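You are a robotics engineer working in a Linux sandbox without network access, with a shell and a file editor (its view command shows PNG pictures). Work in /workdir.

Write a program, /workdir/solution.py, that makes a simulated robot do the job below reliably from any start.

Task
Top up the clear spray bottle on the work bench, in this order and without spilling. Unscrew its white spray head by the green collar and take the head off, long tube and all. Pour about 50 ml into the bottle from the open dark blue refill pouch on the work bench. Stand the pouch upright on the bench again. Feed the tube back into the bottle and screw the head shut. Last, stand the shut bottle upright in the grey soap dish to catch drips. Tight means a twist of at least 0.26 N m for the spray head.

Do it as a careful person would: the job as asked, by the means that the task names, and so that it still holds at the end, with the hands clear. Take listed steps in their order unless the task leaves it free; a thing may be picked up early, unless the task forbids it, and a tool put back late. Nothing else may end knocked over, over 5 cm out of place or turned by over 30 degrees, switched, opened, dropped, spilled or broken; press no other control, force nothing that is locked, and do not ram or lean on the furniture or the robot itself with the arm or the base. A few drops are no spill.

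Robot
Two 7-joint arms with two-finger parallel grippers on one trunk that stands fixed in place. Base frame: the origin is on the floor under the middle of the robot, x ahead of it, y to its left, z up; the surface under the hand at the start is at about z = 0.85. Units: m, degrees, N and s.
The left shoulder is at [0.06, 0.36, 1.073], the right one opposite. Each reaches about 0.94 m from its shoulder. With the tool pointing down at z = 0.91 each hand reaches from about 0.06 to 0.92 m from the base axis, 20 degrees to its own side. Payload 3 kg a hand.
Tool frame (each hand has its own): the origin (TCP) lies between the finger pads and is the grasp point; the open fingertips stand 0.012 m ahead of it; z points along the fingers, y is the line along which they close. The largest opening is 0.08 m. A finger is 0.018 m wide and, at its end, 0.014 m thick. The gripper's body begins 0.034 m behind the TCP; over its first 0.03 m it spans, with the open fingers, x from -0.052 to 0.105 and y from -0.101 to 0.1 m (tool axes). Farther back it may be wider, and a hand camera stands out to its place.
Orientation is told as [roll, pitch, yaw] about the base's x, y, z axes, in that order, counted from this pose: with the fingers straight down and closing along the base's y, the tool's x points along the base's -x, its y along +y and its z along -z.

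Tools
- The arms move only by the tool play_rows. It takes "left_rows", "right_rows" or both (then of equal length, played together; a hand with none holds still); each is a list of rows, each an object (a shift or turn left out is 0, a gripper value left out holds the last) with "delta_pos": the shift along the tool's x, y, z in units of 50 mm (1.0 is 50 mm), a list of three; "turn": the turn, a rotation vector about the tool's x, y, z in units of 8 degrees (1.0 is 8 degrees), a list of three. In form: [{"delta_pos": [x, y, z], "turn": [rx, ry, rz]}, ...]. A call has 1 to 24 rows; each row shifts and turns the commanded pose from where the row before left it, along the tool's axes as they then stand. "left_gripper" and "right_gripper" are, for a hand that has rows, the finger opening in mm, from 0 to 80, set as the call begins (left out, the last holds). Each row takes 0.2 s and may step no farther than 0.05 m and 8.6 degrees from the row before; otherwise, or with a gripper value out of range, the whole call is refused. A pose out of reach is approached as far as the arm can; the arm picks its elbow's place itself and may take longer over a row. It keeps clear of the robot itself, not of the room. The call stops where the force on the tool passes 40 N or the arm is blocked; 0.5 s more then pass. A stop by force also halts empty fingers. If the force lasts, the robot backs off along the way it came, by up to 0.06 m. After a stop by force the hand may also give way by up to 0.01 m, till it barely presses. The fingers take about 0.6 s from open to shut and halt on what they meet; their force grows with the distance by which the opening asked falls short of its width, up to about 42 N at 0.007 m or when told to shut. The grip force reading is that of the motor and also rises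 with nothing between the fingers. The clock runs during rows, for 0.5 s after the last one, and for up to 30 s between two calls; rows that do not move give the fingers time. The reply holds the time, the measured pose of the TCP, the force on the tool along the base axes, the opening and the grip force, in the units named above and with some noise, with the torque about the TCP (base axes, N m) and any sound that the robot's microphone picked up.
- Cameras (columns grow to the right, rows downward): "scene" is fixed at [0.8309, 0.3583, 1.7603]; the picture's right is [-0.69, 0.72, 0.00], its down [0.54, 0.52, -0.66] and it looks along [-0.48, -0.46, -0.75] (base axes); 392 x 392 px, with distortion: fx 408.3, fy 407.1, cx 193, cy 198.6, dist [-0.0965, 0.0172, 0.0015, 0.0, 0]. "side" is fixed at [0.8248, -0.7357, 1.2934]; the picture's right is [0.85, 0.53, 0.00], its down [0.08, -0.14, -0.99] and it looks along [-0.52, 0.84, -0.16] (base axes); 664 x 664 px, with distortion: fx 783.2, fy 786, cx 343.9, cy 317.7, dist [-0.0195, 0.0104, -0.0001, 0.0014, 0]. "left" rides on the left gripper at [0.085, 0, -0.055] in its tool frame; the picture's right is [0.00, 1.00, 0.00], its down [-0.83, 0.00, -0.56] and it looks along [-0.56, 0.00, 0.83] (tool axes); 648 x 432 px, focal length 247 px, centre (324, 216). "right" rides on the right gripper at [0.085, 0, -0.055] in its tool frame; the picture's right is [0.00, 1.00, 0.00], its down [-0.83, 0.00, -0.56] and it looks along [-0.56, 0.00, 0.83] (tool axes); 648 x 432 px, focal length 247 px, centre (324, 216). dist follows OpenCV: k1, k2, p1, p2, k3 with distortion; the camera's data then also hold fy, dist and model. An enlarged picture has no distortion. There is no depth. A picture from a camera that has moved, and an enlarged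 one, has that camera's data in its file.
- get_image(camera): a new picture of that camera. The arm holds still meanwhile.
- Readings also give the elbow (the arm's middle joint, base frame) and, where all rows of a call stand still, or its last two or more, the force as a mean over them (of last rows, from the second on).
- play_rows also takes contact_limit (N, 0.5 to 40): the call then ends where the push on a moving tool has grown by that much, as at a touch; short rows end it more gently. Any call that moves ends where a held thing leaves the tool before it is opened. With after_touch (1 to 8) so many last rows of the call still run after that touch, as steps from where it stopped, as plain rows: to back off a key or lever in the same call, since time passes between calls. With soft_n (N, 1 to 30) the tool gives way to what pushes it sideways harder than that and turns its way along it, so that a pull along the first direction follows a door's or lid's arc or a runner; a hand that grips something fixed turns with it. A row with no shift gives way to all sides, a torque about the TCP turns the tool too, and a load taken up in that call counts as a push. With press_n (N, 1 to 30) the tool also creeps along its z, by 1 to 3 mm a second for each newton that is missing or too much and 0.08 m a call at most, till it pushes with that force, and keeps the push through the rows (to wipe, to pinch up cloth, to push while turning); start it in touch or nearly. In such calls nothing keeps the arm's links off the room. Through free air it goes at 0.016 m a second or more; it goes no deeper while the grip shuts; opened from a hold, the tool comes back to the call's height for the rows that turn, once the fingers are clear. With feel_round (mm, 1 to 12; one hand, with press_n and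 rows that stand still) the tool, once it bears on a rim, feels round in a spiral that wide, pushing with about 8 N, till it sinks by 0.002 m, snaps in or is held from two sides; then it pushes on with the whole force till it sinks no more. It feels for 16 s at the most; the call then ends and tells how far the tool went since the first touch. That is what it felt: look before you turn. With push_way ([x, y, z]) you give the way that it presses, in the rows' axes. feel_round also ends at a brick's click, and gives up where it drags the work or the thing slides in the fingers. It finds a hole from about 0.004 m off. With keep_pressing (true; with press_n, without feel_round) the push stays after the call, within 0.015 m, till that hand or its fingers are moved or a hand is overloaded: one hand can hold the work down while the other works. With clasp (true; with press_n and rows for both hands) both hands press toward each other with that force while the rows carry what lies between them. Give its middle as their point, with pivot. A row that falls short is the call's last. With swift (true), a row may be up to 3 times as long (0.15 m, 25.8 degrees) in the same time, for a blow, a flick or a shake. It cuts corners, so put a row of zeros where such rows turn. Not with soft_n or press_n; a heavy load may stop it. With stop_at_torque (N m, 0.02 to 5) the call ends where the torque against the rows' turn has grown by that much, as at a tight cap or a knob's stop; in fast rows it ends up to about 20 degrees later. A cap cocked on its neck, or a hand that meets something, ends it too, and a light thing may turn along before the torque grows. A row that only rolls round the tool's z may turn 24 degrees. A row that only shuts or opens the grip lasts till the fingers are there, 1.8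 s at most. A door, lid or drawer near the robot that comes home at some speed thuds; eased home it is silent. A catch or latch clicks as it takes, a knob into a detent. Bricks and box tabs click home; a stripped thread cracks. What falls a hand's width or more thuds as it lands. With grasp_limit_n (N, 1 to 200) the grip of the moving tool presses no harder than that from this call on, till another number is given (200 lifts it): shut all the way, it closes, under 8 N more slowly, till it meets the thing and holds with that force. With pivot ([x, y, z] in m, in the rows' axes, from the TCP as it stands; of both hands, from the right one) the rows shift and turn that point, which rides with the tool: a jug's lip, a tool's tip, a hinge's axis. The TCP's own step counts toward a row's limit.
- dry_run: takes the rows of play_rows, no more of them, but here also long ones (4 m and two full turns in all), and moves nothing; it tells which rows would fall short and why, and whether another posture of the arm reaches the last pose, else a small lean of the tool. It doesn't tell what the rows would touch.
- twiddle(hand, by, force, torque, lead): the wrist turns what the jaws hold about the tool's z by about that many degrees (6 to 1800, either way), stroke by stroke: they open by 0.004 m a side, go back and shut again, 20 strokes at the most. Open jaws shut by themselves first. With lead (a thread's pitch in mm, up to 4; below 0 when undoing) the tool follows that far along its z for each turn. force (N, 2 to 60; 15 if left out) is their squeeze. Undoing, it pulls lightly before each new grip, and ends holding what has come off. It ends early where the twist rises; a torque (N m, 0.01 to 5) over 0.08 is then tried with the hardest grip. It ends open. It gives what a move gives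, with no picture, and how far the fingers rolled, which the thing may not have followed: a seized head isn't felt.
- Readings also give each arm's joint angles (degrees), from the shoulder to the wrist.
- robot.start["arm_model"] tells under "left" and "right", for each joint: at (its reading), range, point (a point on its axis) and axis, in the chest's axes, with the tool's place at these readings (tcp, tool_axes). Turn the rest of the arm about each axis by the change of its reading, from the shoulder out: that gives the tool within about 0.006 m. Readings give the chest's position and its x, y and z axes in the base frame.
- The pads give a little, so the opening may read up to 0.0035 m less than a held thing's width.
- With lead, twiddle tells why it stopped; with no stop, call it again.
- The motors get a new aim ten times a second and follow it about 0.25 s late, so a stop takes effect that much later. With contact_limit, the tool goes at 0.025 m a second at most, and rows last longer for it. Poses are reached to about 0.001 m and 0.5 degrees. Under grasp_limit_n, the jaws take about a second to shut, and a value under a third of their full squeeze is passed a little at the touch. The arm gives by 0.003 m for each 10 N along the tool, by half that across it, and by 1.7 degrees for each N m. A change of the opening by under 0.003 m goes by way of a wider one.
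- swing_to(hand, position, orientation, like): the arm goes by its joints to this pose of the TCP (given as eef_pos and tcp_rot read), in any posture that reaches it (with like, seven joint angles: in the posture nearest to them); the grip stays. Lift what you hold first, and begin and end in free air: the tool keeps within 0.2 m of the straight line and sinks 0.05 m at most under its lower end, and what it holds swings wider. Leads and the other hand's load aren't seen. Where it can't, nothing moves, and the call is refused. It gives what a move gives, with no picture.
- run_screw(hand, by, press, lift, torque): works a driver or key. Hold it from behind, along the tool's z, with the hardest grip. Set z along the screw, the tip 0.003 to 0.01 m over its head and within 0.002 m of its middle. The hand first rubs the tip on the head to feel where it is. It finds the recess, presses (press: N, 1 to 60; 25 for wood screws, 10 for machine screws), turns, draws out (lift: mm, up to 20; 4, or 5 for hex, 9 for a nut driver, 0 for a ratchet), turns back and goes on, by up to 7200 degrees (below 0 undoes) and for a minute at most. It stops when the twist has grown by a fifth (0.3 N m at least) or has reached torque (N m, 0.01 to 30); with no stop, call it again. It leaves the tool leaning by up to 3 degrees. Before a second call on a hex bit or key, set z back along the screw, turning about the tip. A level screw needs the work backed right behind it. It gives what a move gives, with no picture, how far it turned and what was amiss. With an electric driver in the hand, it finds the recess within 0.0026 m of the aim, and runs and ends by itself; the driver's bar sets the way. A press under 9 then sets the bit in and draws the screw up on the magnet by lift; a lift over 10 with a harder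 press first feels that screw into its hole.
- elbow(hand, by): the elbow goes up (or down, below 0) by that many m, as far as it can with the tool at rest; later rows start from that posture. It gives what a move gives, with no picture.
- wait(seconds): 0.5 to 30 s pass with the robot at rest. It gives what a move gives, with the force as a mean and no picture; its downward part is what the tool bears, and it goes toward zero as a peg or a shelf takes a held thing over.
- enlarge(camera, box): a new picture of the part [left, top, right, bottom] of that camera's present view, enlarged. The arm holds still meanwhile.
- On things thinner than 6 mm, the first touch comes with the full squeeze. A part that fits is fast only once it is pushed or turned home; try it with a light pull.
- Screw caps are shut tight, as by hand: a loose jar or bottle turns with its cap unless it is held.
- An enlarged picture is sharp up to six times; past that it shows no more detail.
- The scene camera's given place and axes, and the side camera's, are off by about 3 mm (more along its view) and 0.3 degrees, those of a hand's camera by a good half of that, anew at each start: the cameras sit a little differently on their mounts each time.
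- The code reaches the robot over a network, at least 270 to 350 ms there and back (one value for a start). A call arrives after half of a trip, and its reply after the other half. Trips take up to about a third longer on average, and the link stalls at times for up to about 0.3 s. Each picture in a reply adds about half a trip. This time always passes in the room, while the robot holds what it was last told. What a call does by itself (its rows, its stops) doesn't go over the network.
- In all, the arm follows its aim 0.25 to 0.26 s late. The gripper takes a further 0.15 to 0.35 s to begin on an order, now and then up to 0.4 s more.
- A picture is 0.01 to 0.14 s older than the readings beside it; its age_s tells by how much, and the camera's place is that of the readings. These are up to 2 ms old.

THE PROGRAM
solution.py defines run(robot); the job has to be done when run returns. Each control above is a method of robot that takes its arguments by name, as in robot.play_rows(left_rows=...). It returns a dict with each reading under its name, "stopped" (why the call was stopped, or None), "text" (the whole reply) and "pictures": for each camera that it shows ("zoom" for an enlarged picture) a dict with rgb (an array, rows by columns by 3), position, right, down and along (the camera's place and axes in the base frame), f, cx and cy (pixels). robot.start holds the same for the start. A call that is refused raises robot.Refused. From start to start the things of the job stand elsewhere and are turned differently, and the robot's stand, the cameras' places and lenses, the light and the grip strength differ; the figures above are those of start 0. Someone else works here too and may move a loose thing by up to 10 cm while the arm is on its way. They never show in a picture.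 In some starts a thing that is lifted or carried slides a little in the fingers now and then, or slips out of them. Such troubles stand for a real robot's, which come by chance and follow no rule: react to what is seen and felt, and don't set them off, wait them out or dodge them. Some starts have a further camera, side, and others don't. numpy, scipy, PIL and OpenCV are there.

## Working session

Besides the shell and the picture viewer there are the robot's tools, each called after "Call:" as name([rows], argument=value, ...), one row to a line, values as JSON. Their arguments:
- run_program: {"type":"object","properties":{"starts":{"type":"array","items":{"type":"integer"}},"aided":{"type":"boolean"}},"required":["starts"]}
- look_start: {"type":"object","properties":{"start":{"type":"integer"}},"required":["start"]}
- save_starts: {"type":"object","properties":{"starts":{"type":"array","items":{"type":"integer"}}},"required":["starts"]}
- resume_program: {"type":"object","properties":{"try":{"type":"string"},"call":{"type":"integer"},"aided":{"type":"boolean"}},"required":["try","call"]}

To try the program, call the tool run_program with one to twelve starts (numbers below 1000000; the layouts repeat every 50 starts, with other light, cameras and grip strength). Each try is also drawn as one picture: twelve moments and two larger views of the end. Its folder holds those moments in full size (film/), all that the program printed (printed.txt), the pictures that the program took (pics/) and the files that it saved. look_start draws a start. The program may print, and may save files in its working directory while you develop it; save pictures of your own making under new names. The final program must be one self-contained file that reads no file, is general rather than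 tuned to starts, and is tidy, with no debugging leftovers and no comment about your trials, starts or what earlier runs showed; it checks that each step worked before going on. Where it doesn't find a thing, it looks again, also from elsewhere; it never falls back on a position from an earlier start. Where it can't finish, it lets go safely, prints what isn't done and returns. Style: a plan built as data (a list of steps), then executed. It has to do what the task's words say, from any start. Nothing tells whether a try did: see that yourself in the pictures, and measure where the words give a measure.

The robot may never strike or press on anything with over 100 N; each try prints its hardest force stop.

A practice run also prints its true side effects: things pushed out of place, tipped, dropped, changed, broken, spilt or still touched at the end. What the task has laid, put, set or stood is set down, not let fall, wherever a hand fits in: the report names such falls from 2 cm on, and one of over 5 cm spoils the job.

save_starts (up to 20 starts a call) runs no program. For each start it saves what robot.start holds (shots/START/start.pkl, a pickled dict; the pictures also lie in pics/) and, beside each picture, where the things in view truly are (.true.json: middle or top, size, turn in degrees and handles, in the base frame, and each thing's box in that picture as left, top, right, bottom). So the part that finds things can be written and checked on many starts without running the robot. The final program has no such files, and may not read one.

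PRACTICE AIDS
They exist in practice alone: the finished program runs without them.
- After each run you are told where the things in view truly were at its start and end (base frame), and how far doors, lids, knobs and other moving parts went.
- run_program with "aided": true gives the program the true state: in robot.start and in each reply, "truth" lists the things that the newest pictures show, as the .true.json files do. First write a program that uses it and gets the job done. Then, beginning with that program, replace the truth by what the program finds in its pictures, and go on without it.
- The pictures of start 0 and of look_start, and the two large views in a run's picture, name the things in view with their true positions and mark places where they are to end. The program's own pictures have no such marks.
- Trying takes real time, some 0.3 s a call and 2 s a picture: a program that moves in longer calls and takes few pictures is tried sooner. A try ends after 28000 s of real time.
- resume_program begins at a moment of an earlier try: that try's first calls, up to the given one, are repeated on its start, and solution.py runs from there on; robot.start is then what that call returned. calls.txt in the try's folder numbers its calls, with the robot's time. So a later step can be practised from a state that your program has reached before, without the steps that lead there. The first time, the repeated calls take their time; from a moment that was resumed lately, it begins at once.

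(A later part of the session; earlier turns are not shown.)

Call:
run_program(starts=[130,231,332,434,536,638,705,800], aided=true)

```text
start 130: the program ran to its end; ended at 1057 s after 544 calls; force stops 0; side effects: none; picture: runs/033_start130/film.png
truly, at the start (base frame, m): spray bottle middle [0.436, 0.05, 0.969], turned -90.0 degrees; open refill pouch middle [0.417, -0.322, 0.975], turned 80.0 degrees; bench top top [0.635, -0.07, 0.85], turned -90.0 degrees; soap dish middle [0.662, 0.011, 0.862], turned 171.0 degrees; spray head middle [0.436, 0.049, 0.999], turned -90.0 degrees; spray nozzle middle [0.436, 0.002, 1.12], turned to 90.0 degrees (shut 0.0, open 90.0); trigger middle [0.436, 0.016, 1.088], turned to -0.0 degrees (shut 0.0, open 19.0); clay mask jar middle [0.92, -0.24, 1.367], turned -80.0 degrees; lid middle [0.92, -0.24, 1.39], turned -80.0 degrees
truly, at the end (base frame, m): spray bottle middle [0.665, 0.006, 0.978], turned -12.0 degrees; open refill pouch middle [0.392, -0.421, 0.975], turned 81.0 degrees; bench top top [0.635, -0.07, 0.85], turned -90.0 degrees; soap dish middle [0.662, 0.011, 0.862], turned 171.0 degrees
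truly, parts that move: spray nozzle turns from 0 (shut) to 90 (open) degrees: 90 at the start, 90 to 90 on the way, 90 at the end; trigger turns from 0 (shut) to 19 (open) degrees: -0 at the start, -0 to -0 on the way, -0 at the end; right bench drawer slides from 0 (shut) to 340 (open) mm: 0 at the start, 0 to 0 on the way, 0 at the end; middle bench drawer slides from 0 (shut) to 340 (open) mm: 0 at the start, 0 to 0 on the way, 0 at the end; left bench drawer slides from 0 (shut) to 340 (open) mm: 0 at the start, 0 to 0 on the way, 0 at the end
9 NUDGE park_pouch pouch [-0.037  0.079]
12 Setback: the pouch is not seen where it was expected.
36 NUDGE centre_bottle bottle [-0.015 -0.064]
40 Setback: the spray head is not seen where it was expected.
137 NUDGE take_pouch pouch [ 0.075 -0.014]
139 Setback: the pouch is not seen where it was expected.
149 NUDGE take_pouch bottle [-0.045 -0.001]
157 Setback: the pouch has slid in the fingers.
186 Setback: the pouch has slid in the fingers.
281 NUDGE feed_tube bottle [0.085 0.038]
287 Setback: the bottle's neck is not seen where it was expected.
419 NUDGE into_dish bottle [-0.038  0.056]
446 Setback: the collar is not seen where it was expected.
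466 NUDGE into_dish dish [-0.048  0.002]
544 Done: poured about 51 ml.

start 231: the program ran to its end; ended at 1008 s after 527 calls; force stops 0; side effects: none; picture: runs/033_start231/film.png
truly, at the start (base frame, m): spray bottle middle [0.399, 0.15, 0.969], turned -90.0 degrees; open refill pouch middle [0.397, -0.079, 0.975], turned -2.0 degrees; bench top top [0.585, 0.03, 0.85], turned -90.0 degrees; soap dish middle [0.626, 0.157, 0.862], turned 100.0 degrees; spray nozzle middle [0.399, 0.102, 1.12], turned to 90.0 degrees (shut 0.0, open 90.0); spray head middle [0.399, 0.149, 0.999], turned -90.0 degrees; trigger middle [0.399, 0.116, 1.088], turned to -0.0 degrees (shut 0.0, open 19.0)
truly, at the end (base frame, m): spray bottle middle [0.629, 0.156, 0.978], turned -75.0 degrees; open refill pouch middle [0.38, -0.424, 0.975], turned 82.0 degrees; bench top top [0.585, 0.03, 0.85], turned -90.0 degrees; soap dish middle [0.626, 0.157, 0.862], turned 100.0 degrees
truly, parts that move: spray nozzle turns from 0 (shut) to 90 (open) degrees: 90 at the start, 90 to 90 on the way, 90 at the end; trigger turns from 0 (shut) to 19 (open) degrees: -0 at the start, -0 to -0 on the way, -0 at the end; middle bench drawer slides from 0 (shut) to 340 (open) mm: 0 at the start, 0 to 0 on the way, 0 at the end; right bench drawer slides from 0 (shut) to 340 (open) mm: 0 at the start, 0 to 0 on the way, 0 at the end; junior shampoo bottle flip lid turns from 0 (shut) to 150 (open) degrees: -0 at the start, -0 to -0 on the way, -0 at the end
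9 NUDGE park_pouch pouch [ 0.022 -0.039]
12 Setback: the pouch is not seen where it was expected.
36 NUDGE centre_bottle bottle [-0.057 -0.082]
40 Setback: the spray head is not seen where it was expected.
151 NUDGE take_pouch pouch [-0.054 -0.002]
153 Setback: the pouch is not seen where it was expected.
163 NUDGE take_pouch bottle [0.02  0.062]
172 Setback: the liquid in the bottle is not to be seen.
266 NUDGE feed_tube bottle [-0.074  0.047]
272 Setback: the bottle's neck is not seen where it was expected.
398 NUDGE into_dish bottle [0.06  0.042]
427 Setback: the collar is not seen where it was expected.
443 NUDGE into_dish dish [-0.03   0.059]
527 Done: poured about 49 ml.

start 332: the program ran to its end; ended at 1092 s after 601 calls; force stops 0; side effects: none; picture: runs/033_start332/film.png
truly, at the start (base frame, m): spray bottle middle [0.43, 0.009, 0.969], turned -90.0 degrees; open refill pouch middle [0.467, -0.201, 0.975], turned 51.0 degrees; bench top top [0.585, -0.02, 0.85], turned -90.0 degrees; soap dish middle [0.556, 0.214, 0.862], turned 68.0 degrees; spray nozzle middle [0.43, -0.039, 1.12], turned to 90.0 degrees (shut 0.0, open 90.0); trigger middle [0.43, -0.024, 1.088], turned to -0.0 degrees (shut 0.0, open 19.0); spray head middle [0.43, 0.009, 0.999], turned -90.0 degrees; clay mask jar middle [0.87, -0.19, 1.367], turned -80.0 degrees; junior shampoo bottle middle [0.87, 0.17, 1.439], turned -80.0 degrees; lid middle [0.87, -0.19, 1.39], turned -80.0 degrees; shower gel bottle middle [0.87, 0.06, 1.43], turned -98.0 degrees; mouthwash bottle middle [0.87, -0.06, 1.448], turned -89.0 degrees; soda crystals tub middle [0.87, 0.33, 1.405], turned -89.0 degrees; junior shampoo bottle flip lid middle [0.87, 0.17, 1.542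], turned to -0.0 degrees (shut 0.0, open 150.0)
truly, at the end (base frame, m): spray bottle middle [0.556, 0.215, 0.978], turned -97.0 degrees; open refill pouch middle [0.402, -0.416, 0.975], turned 81.0 degrees; bench top top [0.585, -0.02, 0.85], turned -90.0 degrees; soap dish middle [0.556, 0.214, 0.862], turned 68.0 degrees; spray head middle [0.556, 0.215, 1.009], turned -105.0 degrees; spray nozzle middle [0.544, 0.169, 1.129], turned to 90.0 degrees (shut 0.0, open 90.0); trigger middle [0.548, 0.183, 1.098], turned to -0.0 degrees (shut 0.0, open 19.0)
truly, parts that move: spray nozzle turns from 0 (shut) to 90 (open) degrees: 90 at the start, 90 to 90 on the way, 90 at the end; trigger turns from 0 (shut) to 19 (open) degrees: -0 at the start, -0 to -0 on the way, -0 at the end; junior shampoo bottle flip lid turns from 0 (shut) to 150 (open) degrees: -0 at the start, -0 to -0 on the way, -0 at the end; middle bench drawer slides from 0 (shut) to 340 (open) mm: 0 at the start, 0 to 0 on the way, 0 at the end; right bench drawer slides from 0 (shut) to 340 (open) mm: 0 at the start, 0 to 0 on the way, 0 at the end; shower gel bottle flip lid turns from 0 (shut) to 150 (open) degrees: -0 at the start, -0 to -0 on the way, -0 at the end; soap dispenser pump slides from 0 (shut) to 13 (open) mm: -0 at the start, -0 to -0 on the way, -0 at the end; left bench drawer slides from 0 (shut) to 340 (open) mm: 0 at the start, 0 to 0 on the way, 0 at the end
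9 NUDGE park_pouch pouch [0.076 0.001]
12 Setback: the pouch is not seen where it was expected.
36 NUDGE centre_bottle bottle [ 0.001 -0.042]
40 Setback: the spray head is not seen where it was expected.
151 NUDGE take_pouch pouch [ 0.032 -0.062]
153 Setback: the pouch is not seen where it was expected.
163 NUDGE take_pouch bottle [ 0.023 -0.063]
172 Setback: the liquid in the bottle is not to be seen.
272 NUDGE feed_tube bottle [-0.089  0.028]
278 Setback: the bottle's neck is not seen where it was expected.
414 NUDGE into_dish bottle [-0.064  0.043]
443 Setback: the collar is not seen where it was expected.
459 NUDGE into_dish dish [-0.05  -0.062]
513 Setback: the soap dish is not seen near where it was.
601 Done: poured about 51 ml.

start 434: the program ran to its end; ended at 1037 s after 556 calls; force stops 0; side effects: none; picture: runs/033_start434/film.png
truly, at the start (base frame, m): spray bottle middle [0.43, 0.159, 0.969], turned -90.0 degrees; open refill pouch middle [0.465, -0.258, 0.975], turned 2.0 degrees; bench top top [0.585, -0.02, 0.85], turned -90.0 degrees; soap dish middle [0.641, 0.149, 0.862], turned -177.0 degrees; spray head middle [0.43, 0.159, 0.999], turned -90.0 degrees; spray nozzle middle [0.43, 0.111, 1.12], turned to 90.0 degrees (shut 0.0, open 90.0); trigger middle [0.43, 0.126, 1.088], turned to -0.0 degrees (shut 0.0, open 19.0); lid middle [0.87, -0.19, 1.39], turned -80.0 degrees; clay mask jar middle [0.87, -0.19, 1.367], turned -80.0 degrees; mouthwash bottle middle [0.87, -0.06, 1.448], turned -89.0 degrees
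truly, at the end (base frame, m): spray bottle middle [0.642, 0.142, 0.978], turned 1.0 degrees; open refill pouch middle [0.389, -0.413, 0.975], turned 79.0 degrees; bench top top [0.585, -0.02, 0.85], turned -90.0 degrees; soap dish middle [0.641, 0.149, 0.862], turned -177.0 degrees
truly, parts that move: spray nozzle turns from 0 (shut) to 90 (open) degrees: 90 at the start, 90 to 90 on the way, 90 at the end; trigger turns from 0 (shut) to 19 (open) degrees: -0 at the start, -0 to -0 on the way, -0 at the end; middle bench drawer slides from 0 (shut) to 340 (open) mm: 0 at the start, 0 to 0 on the way, 0 at the end; right bench drawer slides from 0 (shut) to 340 (open) mm: 0 at the start, 0 to 0 on the way, 0 at the end; shower gel bottle flip lid turns from 0 (shut) to 150 (open) degrees: -0 at the start, -0 to -0 on the way, -0 at the end; junior shampoo bottle flip lid turns from 0 (shut) to 150 (open) degrees: -0 at the start, -0 to -0 on the way, -0 at the end; left bench drawer slides from 0 (shut) to 340 (open) mm: 0 at the start, 0 to 0 on the way, 0 at the end; soap dispenser pump slides from 0 (shut) to 13 (open) mm: -0 at the start, -0 to -0 on the way, -0 at the end
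9 NUDGE park_pouch pouch [-0.062  0.024]
12 Setback: the pouch is not seen where it was expected.
36 NUDGE centre_bottle bottle [0.031 0.079]
40 Setback: the spray head is not seen where it was expected.
154 NUDGE take_pouch pouch [-0.041  0.002]
156 Setback: the pouch is not seen where it was expected.
166 NUDGE take_pouch bottle [0.056 0.008]
175 Setback: the liquid in the bottle is not to be seen.
275 NUDGE feed_tube bottle [0.063 0.044]
281 Setback: the bottle's neck is not seen where it was expected.
428 NUDGE into_dish bottle [-0.032 -0.046]
455 Setback: the collar is not seen where it was expected.
471 NUDGE into_dish dish [-0.092  0.029]
556 Done: poured about 52 ml.

start 536: the program ran to its end; ended at 994 s after 516 calls; force stops 0; side effects: none; picture: runs/033_start536/film.png
truly, at the start (base frame, m): spray bottle middle [0.43, 0.094, 0.969], turned -90.0 degrees; open refill pouch middle [0.294, -0.131, 0.975], turned 37.0 degrees; bench top top [0.585, -0.07, 0.85], turned -90.0 degrees; soap dish middle [0.536, 0.039, 0.862], turned 89.0 degrees; spray nozzle middle [0.43, 0.046, 1.12], turned to 90.0 degrees (shut 0.0, open 90.0); spray head middle [0.43, 0.093, 0.999], turned -90.0 degrees; trigger middle [0.43, 0.06, 1.088], turned to -0.0 degrees (shut 0.0, open 19.0); measuring jug middle [0.64, -0.277, 0.922], turned -120.0 degrees
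truly, at the end (base frame, m): spray bottle middle [0.538, 0.037, 0.978], turned -90.0 degrees; open refill pouch middle [0.374, -0.416, 0.975], turned 83.0 degrees; bench top top [0.585, -0.07, 0.85], turned -90.0 degrees; soap dish middle [0.536, 0.039, 0.862], turned 89.0 degrees
truly, parts that move: spray nozzle turns from 0 (shut) to 90 (open) degrees: 90 at the start, 90 to 90 on the way, 90 at the end; trigger turns from 0 (shut) to 19 (open) degrees: -0 at the start, -0 to -0 on the way, -0 at the end; middle bench drawer slides from 0 (shut) to 340 (open) mm: 0 at the start, 0 to 0 on the way, 0 at the end; right bench drawer slides from 0 (shut) to 340 (open) mm: 0 at the start, 0 to 0 on the way, 0 at the end; left bench drawer slides from 0 (shut) to 340 (open) mm: 0 at the start, 0 to 0 on the way, 0 at the end
9 NUDGE park_pouch pouch [0.079 0.042]
12 Setback: the pouch is not seen where it was expected.
36 NUDGE centre_bottle bottle [0.063 0.016]
40 Setback: the spray head is not seen where it was expected.
151 NUDGE take_pouch pouch [-0.01   0.056]
153 Setback: the pouch is not seen where it was expected.
163 NUDGE take_pouch bottle [-0.082  0.001]
172 Setback: the liquid in the bottle is not to be seen.
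272 NUDGE feed_tube bottle [ 0.041 -0.045]
278 Setback: the bottle's neck is not seen where it was expected.
403 NUDGE into_dish bottle [-0.039 -0.035]
428 Setback: the collar is not seen where it was expected.
444 NUDGE into_dish dish [-0.076 -0.032]
516 Done: poured about 51 ml.

start 638: the program ran to its end; ended at 1136 s after 591 calls; force stops 1, the hardest at 40 N; side effects: none; picture: runs/033_start638/film.png
truly, at the start (base frame, m): spray bottle middle [0.43, 0.148, 0.969], turned -90.0 degrees; open refill pouch middle [0.488, -0.044, 0.975], turned 167.0 degrees; bench top top [0.585, -0.02, 0.85], turned -90.0 degrees; soap dish middle [0.554, 0.169, 0.862], turned 3.0 degrees; soda crystals tub middle [0.87, 0.33, 1.405], turned -89.0 degrees; spray nozzle middle [0.43, 0.1, 1.12], turned to 90.0 degrees (shut 0.0, open 90.0); spray head middle [0.43, 0.148, 0.999], turned -90.0 degrees; lid middle [0.87, 0.33, 1.466], turned -89.0 degrees; trigger middle [0.43, 0.115, 1.088], turned to -0.0 degrees (shut 0.0, open 19.0); junior shampoo bottle middle [0.87, 0.17, 1.439], turned -80.0 degrees
truly, at the end (base frame, m): spray bottle middle [0.557, 0.166, 0.978], turned 2.0 degrees; open refill pouch middle [0.387, -0.417, 0.975], turned 80.0 degrees; bench top top [0.585, -0.02, 0.85], turned -90.0 degrees; soap dish middle [0.554, 0.169, 0.862], turned 3.0 degrees; spray head middle [0.558, 0.166, 1.009], turned -17.0 degrees; spray nozzle middle [0.603, 0.152, 1.129], turned to 90.0 degrees (shut 0.0, open 90.0)
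truly, parts that move: spray nozzle turns from 0 (shut) to 90 (open) degrees: 90 at the start, 90 to 90 on the way, 90 at the end; trigger turns from 0 (shut) to 19 (open) degrees: -0 at the start, -0 to -0 on the way, -0 at the end; middle bench drawer slides from 0 (shut) to 340 (open) mm: 0 at the start, 0 to 0 on the way, 0 at the end; right bench drawer slides from 0 (shut) to 340 (open) mm: 0 at the start, 0 to 0 on the way, 0 at the end; left bench drawer slides from 0 (shut) to 340 (open) mm: 0 at the start, 0 to 0 on the way, 0 at the end
9 NUDGE park_pouch pouch [0.015 0.095]
12 Setback: the pouch is not seen where it was expected.
37 NUDGE centre_bottle bottle [ 0.088 -0.018]
40 Setback: the spray head is not seen where it was expected.
151 NUDGE take_pouch pouch [-0.063 -0.025]
153 Setback: the pouch is not seen where it was expected.
163 NUDGE take_pouch bottle [0.021 0.098]
172 Setback: the liquid in the bottle is not to be seen.
202 Setback: the pouch has slid in the fingers.
297 NUDGE feed_tube bottle [ 0.006 -0.051]
303 Setback: the bottle's neck is not seen where it was expected.
447 NUDGE into_dish bottle [-0.024 -0.065]
473 Setback: a move of the left hand was stopped: stopped in row 18 (left hand): the force on the tool passed its limit at 40 N (the readings are from after the stop); the commanded pose is now the measured one.
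489 NUDGE into_dish dish [ 0.013 -0.045]
591 Done: poured about 51 ml.

start 705: the program ran to its end; ended at 1080 s after 559 calls; force stops 0; side effects: none; picture: runs/033_start705/film.png
truly, at the start (base frame, m): spray bottle middle [0.366, 0.15, 0.969], turned -90.0 degrees; open refill pouch middle [0.493, 0.053, 0.975], turned 178.0 degrees; bench top top [0.585, 0.03, 0.85], turned -90.0 degrees; soap dish middle [0.564, 0.212, 0.862], turned -82.0 degrees; spray nozzle middle [0.366, 0.102, 1.12], turned to 90.0 degrees (shut 0.0, open 90.0); spray head middle [0.366, 0.149, 0.999], turned -90.0 degrees; trigger middle [0.366, 0.116, 1.088], turned to -0.0 degrees (shut 0.0, open 19.0); soda crystals tub middle [0.87, 0.38, 1.405], turned -89.0 degrees; fabric softener middle [0.87, 0.55, 1.473], turned -98.0 degrees; lid middle [0.87, 0.38, 1.466], turned -89.0 degrees
truly, at the end (base frame, m): spray bottle middle [0.564, 0.207, 0.978], turned -77.0 degrees; open refill pouch middle [0.351, -0.444, 0.975], turned 82.0 degrees; bench top top [0.585, 0.03, 0.85], turned -90.0 degrees; soap dish middle [0.564, 0.212, 0.862], turned -82.0 degrees; spray head middle [0.564, 0.206, 1.009], turned -82.0 degrees; spray nozzle middle [0.57, 0.159, 1.129], turned to 90.0 degrees (shut 0.0, open 90.0); trigger middle [0.568, 0.173, 1.098], turned to -0.0 degrees (shut 0.0, open 19.0)
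truly, parts that move: spray nozzle turns from 0 (shut) to 90 (open) degrees: 90 at the start, 90 to 90 on the way, 90 at the end; trigger turns from 0 (shut) to 19 (open) degrees: -0 at the start, -0 to -0 on the way, -0 at the end; middle bench drawer slides from 0 (shut) to 340 (open) mm: 0 at the start, 0 to 0 on the way, 0 at the end; right bench drawer slides from 0 (shut) to 340 (open) mm: 0 at the start, 0 to 0 on the way, 0 at the end; left bench drawer slides from 0 (shut) to 340 (open) mm: 0 at the start, 0 to 0 on the way, 0 at the end; junior shampoo bottle flip lid turns from 0 (shut) to 150 (open) degrees: -0 at the start, -0 to -0 on the way, -0 at the end; shower gel bottle flip lid turns from 0 (shut) to 150 (open) degrees: -0 at the start, -0 to -0 on the way, -0 at the end
26 NUDGE park_pouch pouch [-0.084 -0.015]
29 Setback: the pouch is not seen where it was expected.
55 NUDGE centre_bottle bottle [ 0.036 -0.086]
58 Setback: the spray head is not seen where it was expected.
169 NUDGE take_pouch pouch [ 0.01  -0.061]
171 Setback: the pouch is not seen where it was expected.
181 NUDGE take_pouch bottle [-0.004  0.093]
190 Setback: the liquid in the bottle is not to be seen.
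290 NUDGE feed_tube bottle [-0.046 -0.075]
296 Setback: the bottle's neck is not seen where it was expected.
424 NUDGE into_dish bottle [ 0.001 -0.067]
452 Setback: the collar is not seen where it was expected.
472 NUDGE into_dish dish [0.057 0.039]
559 Done: poured about 50 ml.

start 800: the program ran to its end; ended at 1050 s after 539 calls; force stops 1, the hardest at 42 N; side effects: none; picture: runs/033_start800/film.png
truly, at the start (base frame, m): spray bottle middle [0.462, 0.1, 0.969], turned -90.0 degrees; open refill pouch middle [0.446, -0.179, 0.975], turned 166.0 degrees; bench top top [0.585, -0.02, 0.85], turned -90.0 degrees; soap dish middle [0.612, 0.061, 0.862], turned 53.0 degrees; spray head middle [0.462, 0.099, 0.999], turned -90.0 degrees; spray nozzle middle [0.462, 0.052, 1.12], turned to 90.0 degrees (shut 0.0, open 90.0); trigger middle [0.462, 0.066, 1.088], turned to -0.0 degrees (shut 0.0, open 19.0); mouthwash bottle middle [0.87, -0.06, 1.448], turned -89.0 degrees; toilet roll middle [0.87, -0.47, 1.391], turned -98.0 degrees
truly, at the end (base frame, m): spray bottle middle [0.615, 0.06, 0.978], turned -115.0 degrees; open refill pouch middle [0.401, -0.414, 0.975], turned 82.0 degrees; bench top top [0.585, -0.02, 0.85], turned -90.0 degrees; soap dish middle [0.612, 0.061, 0.862], turned 53.0 degrees
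truly, parts that move: spray nozzle turns from 0 (shut) to 90 (open) degrees: 90 at the start, 90 to 90 on the way, 90 at the end; trigger turns from 0 (shut) to 19 (open) degrees: -0 at the start, -0 to -0 on the way, -0 at the end; middle bench drawer slides from 0 (shut) to 340 (open) mm: 0 at the start, 0 to 0 on the way, 0 at the end; right bench drawer slides from 0 (shut) to 340 (open) mm: 0 at the start, 0 to 0 on the way, 0 at the end; soap dispenser pump slides from 0 (shut) to 13 (open) mm: -0 at the start, -0 to -0 on the way, -0 at the end; left bench drawer slides from 0 (shut) to 340 (open) mm: 0 at the start, 0 to 0 on the way, 0 at the end
9 NUDGE park_pouch pouch [-0.067  0.064]
12 Setback: the pouch is not seen where it was expected.
37 NUDGE centre_bottle bottle [0.035 0.038]
40 Setback: the spray head is not seen where it was expected.
52 Setback: the pouch is not seen where it was expected.
163 NUDGE take_pouch pouch [-0.059 -0.036]
165 Setback: the pouch is not seen where it was expected.
175 NUDGE take_pouch bottle [ 0.037 -0.045]
184 Setback: the liquid in the bottle is not to be seen.
278 NUDGE feed_tube bottle [0.07 0.04]
284 Setback: the bottle's neck is not seen where it was expected.
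416 NUDGE into_dish bottle [ 0.067 -0.017]
444 Setback: a move of the left hand was stopped: stopped in row 14 (left hand): the force on the tool passed its limit at 42 N (the readings are from after the stop); the commanded pose is now the measured one.
460 NUDGE into_dish dish [-0.061  0.054]
539 Done: poured about 49 ml.
```

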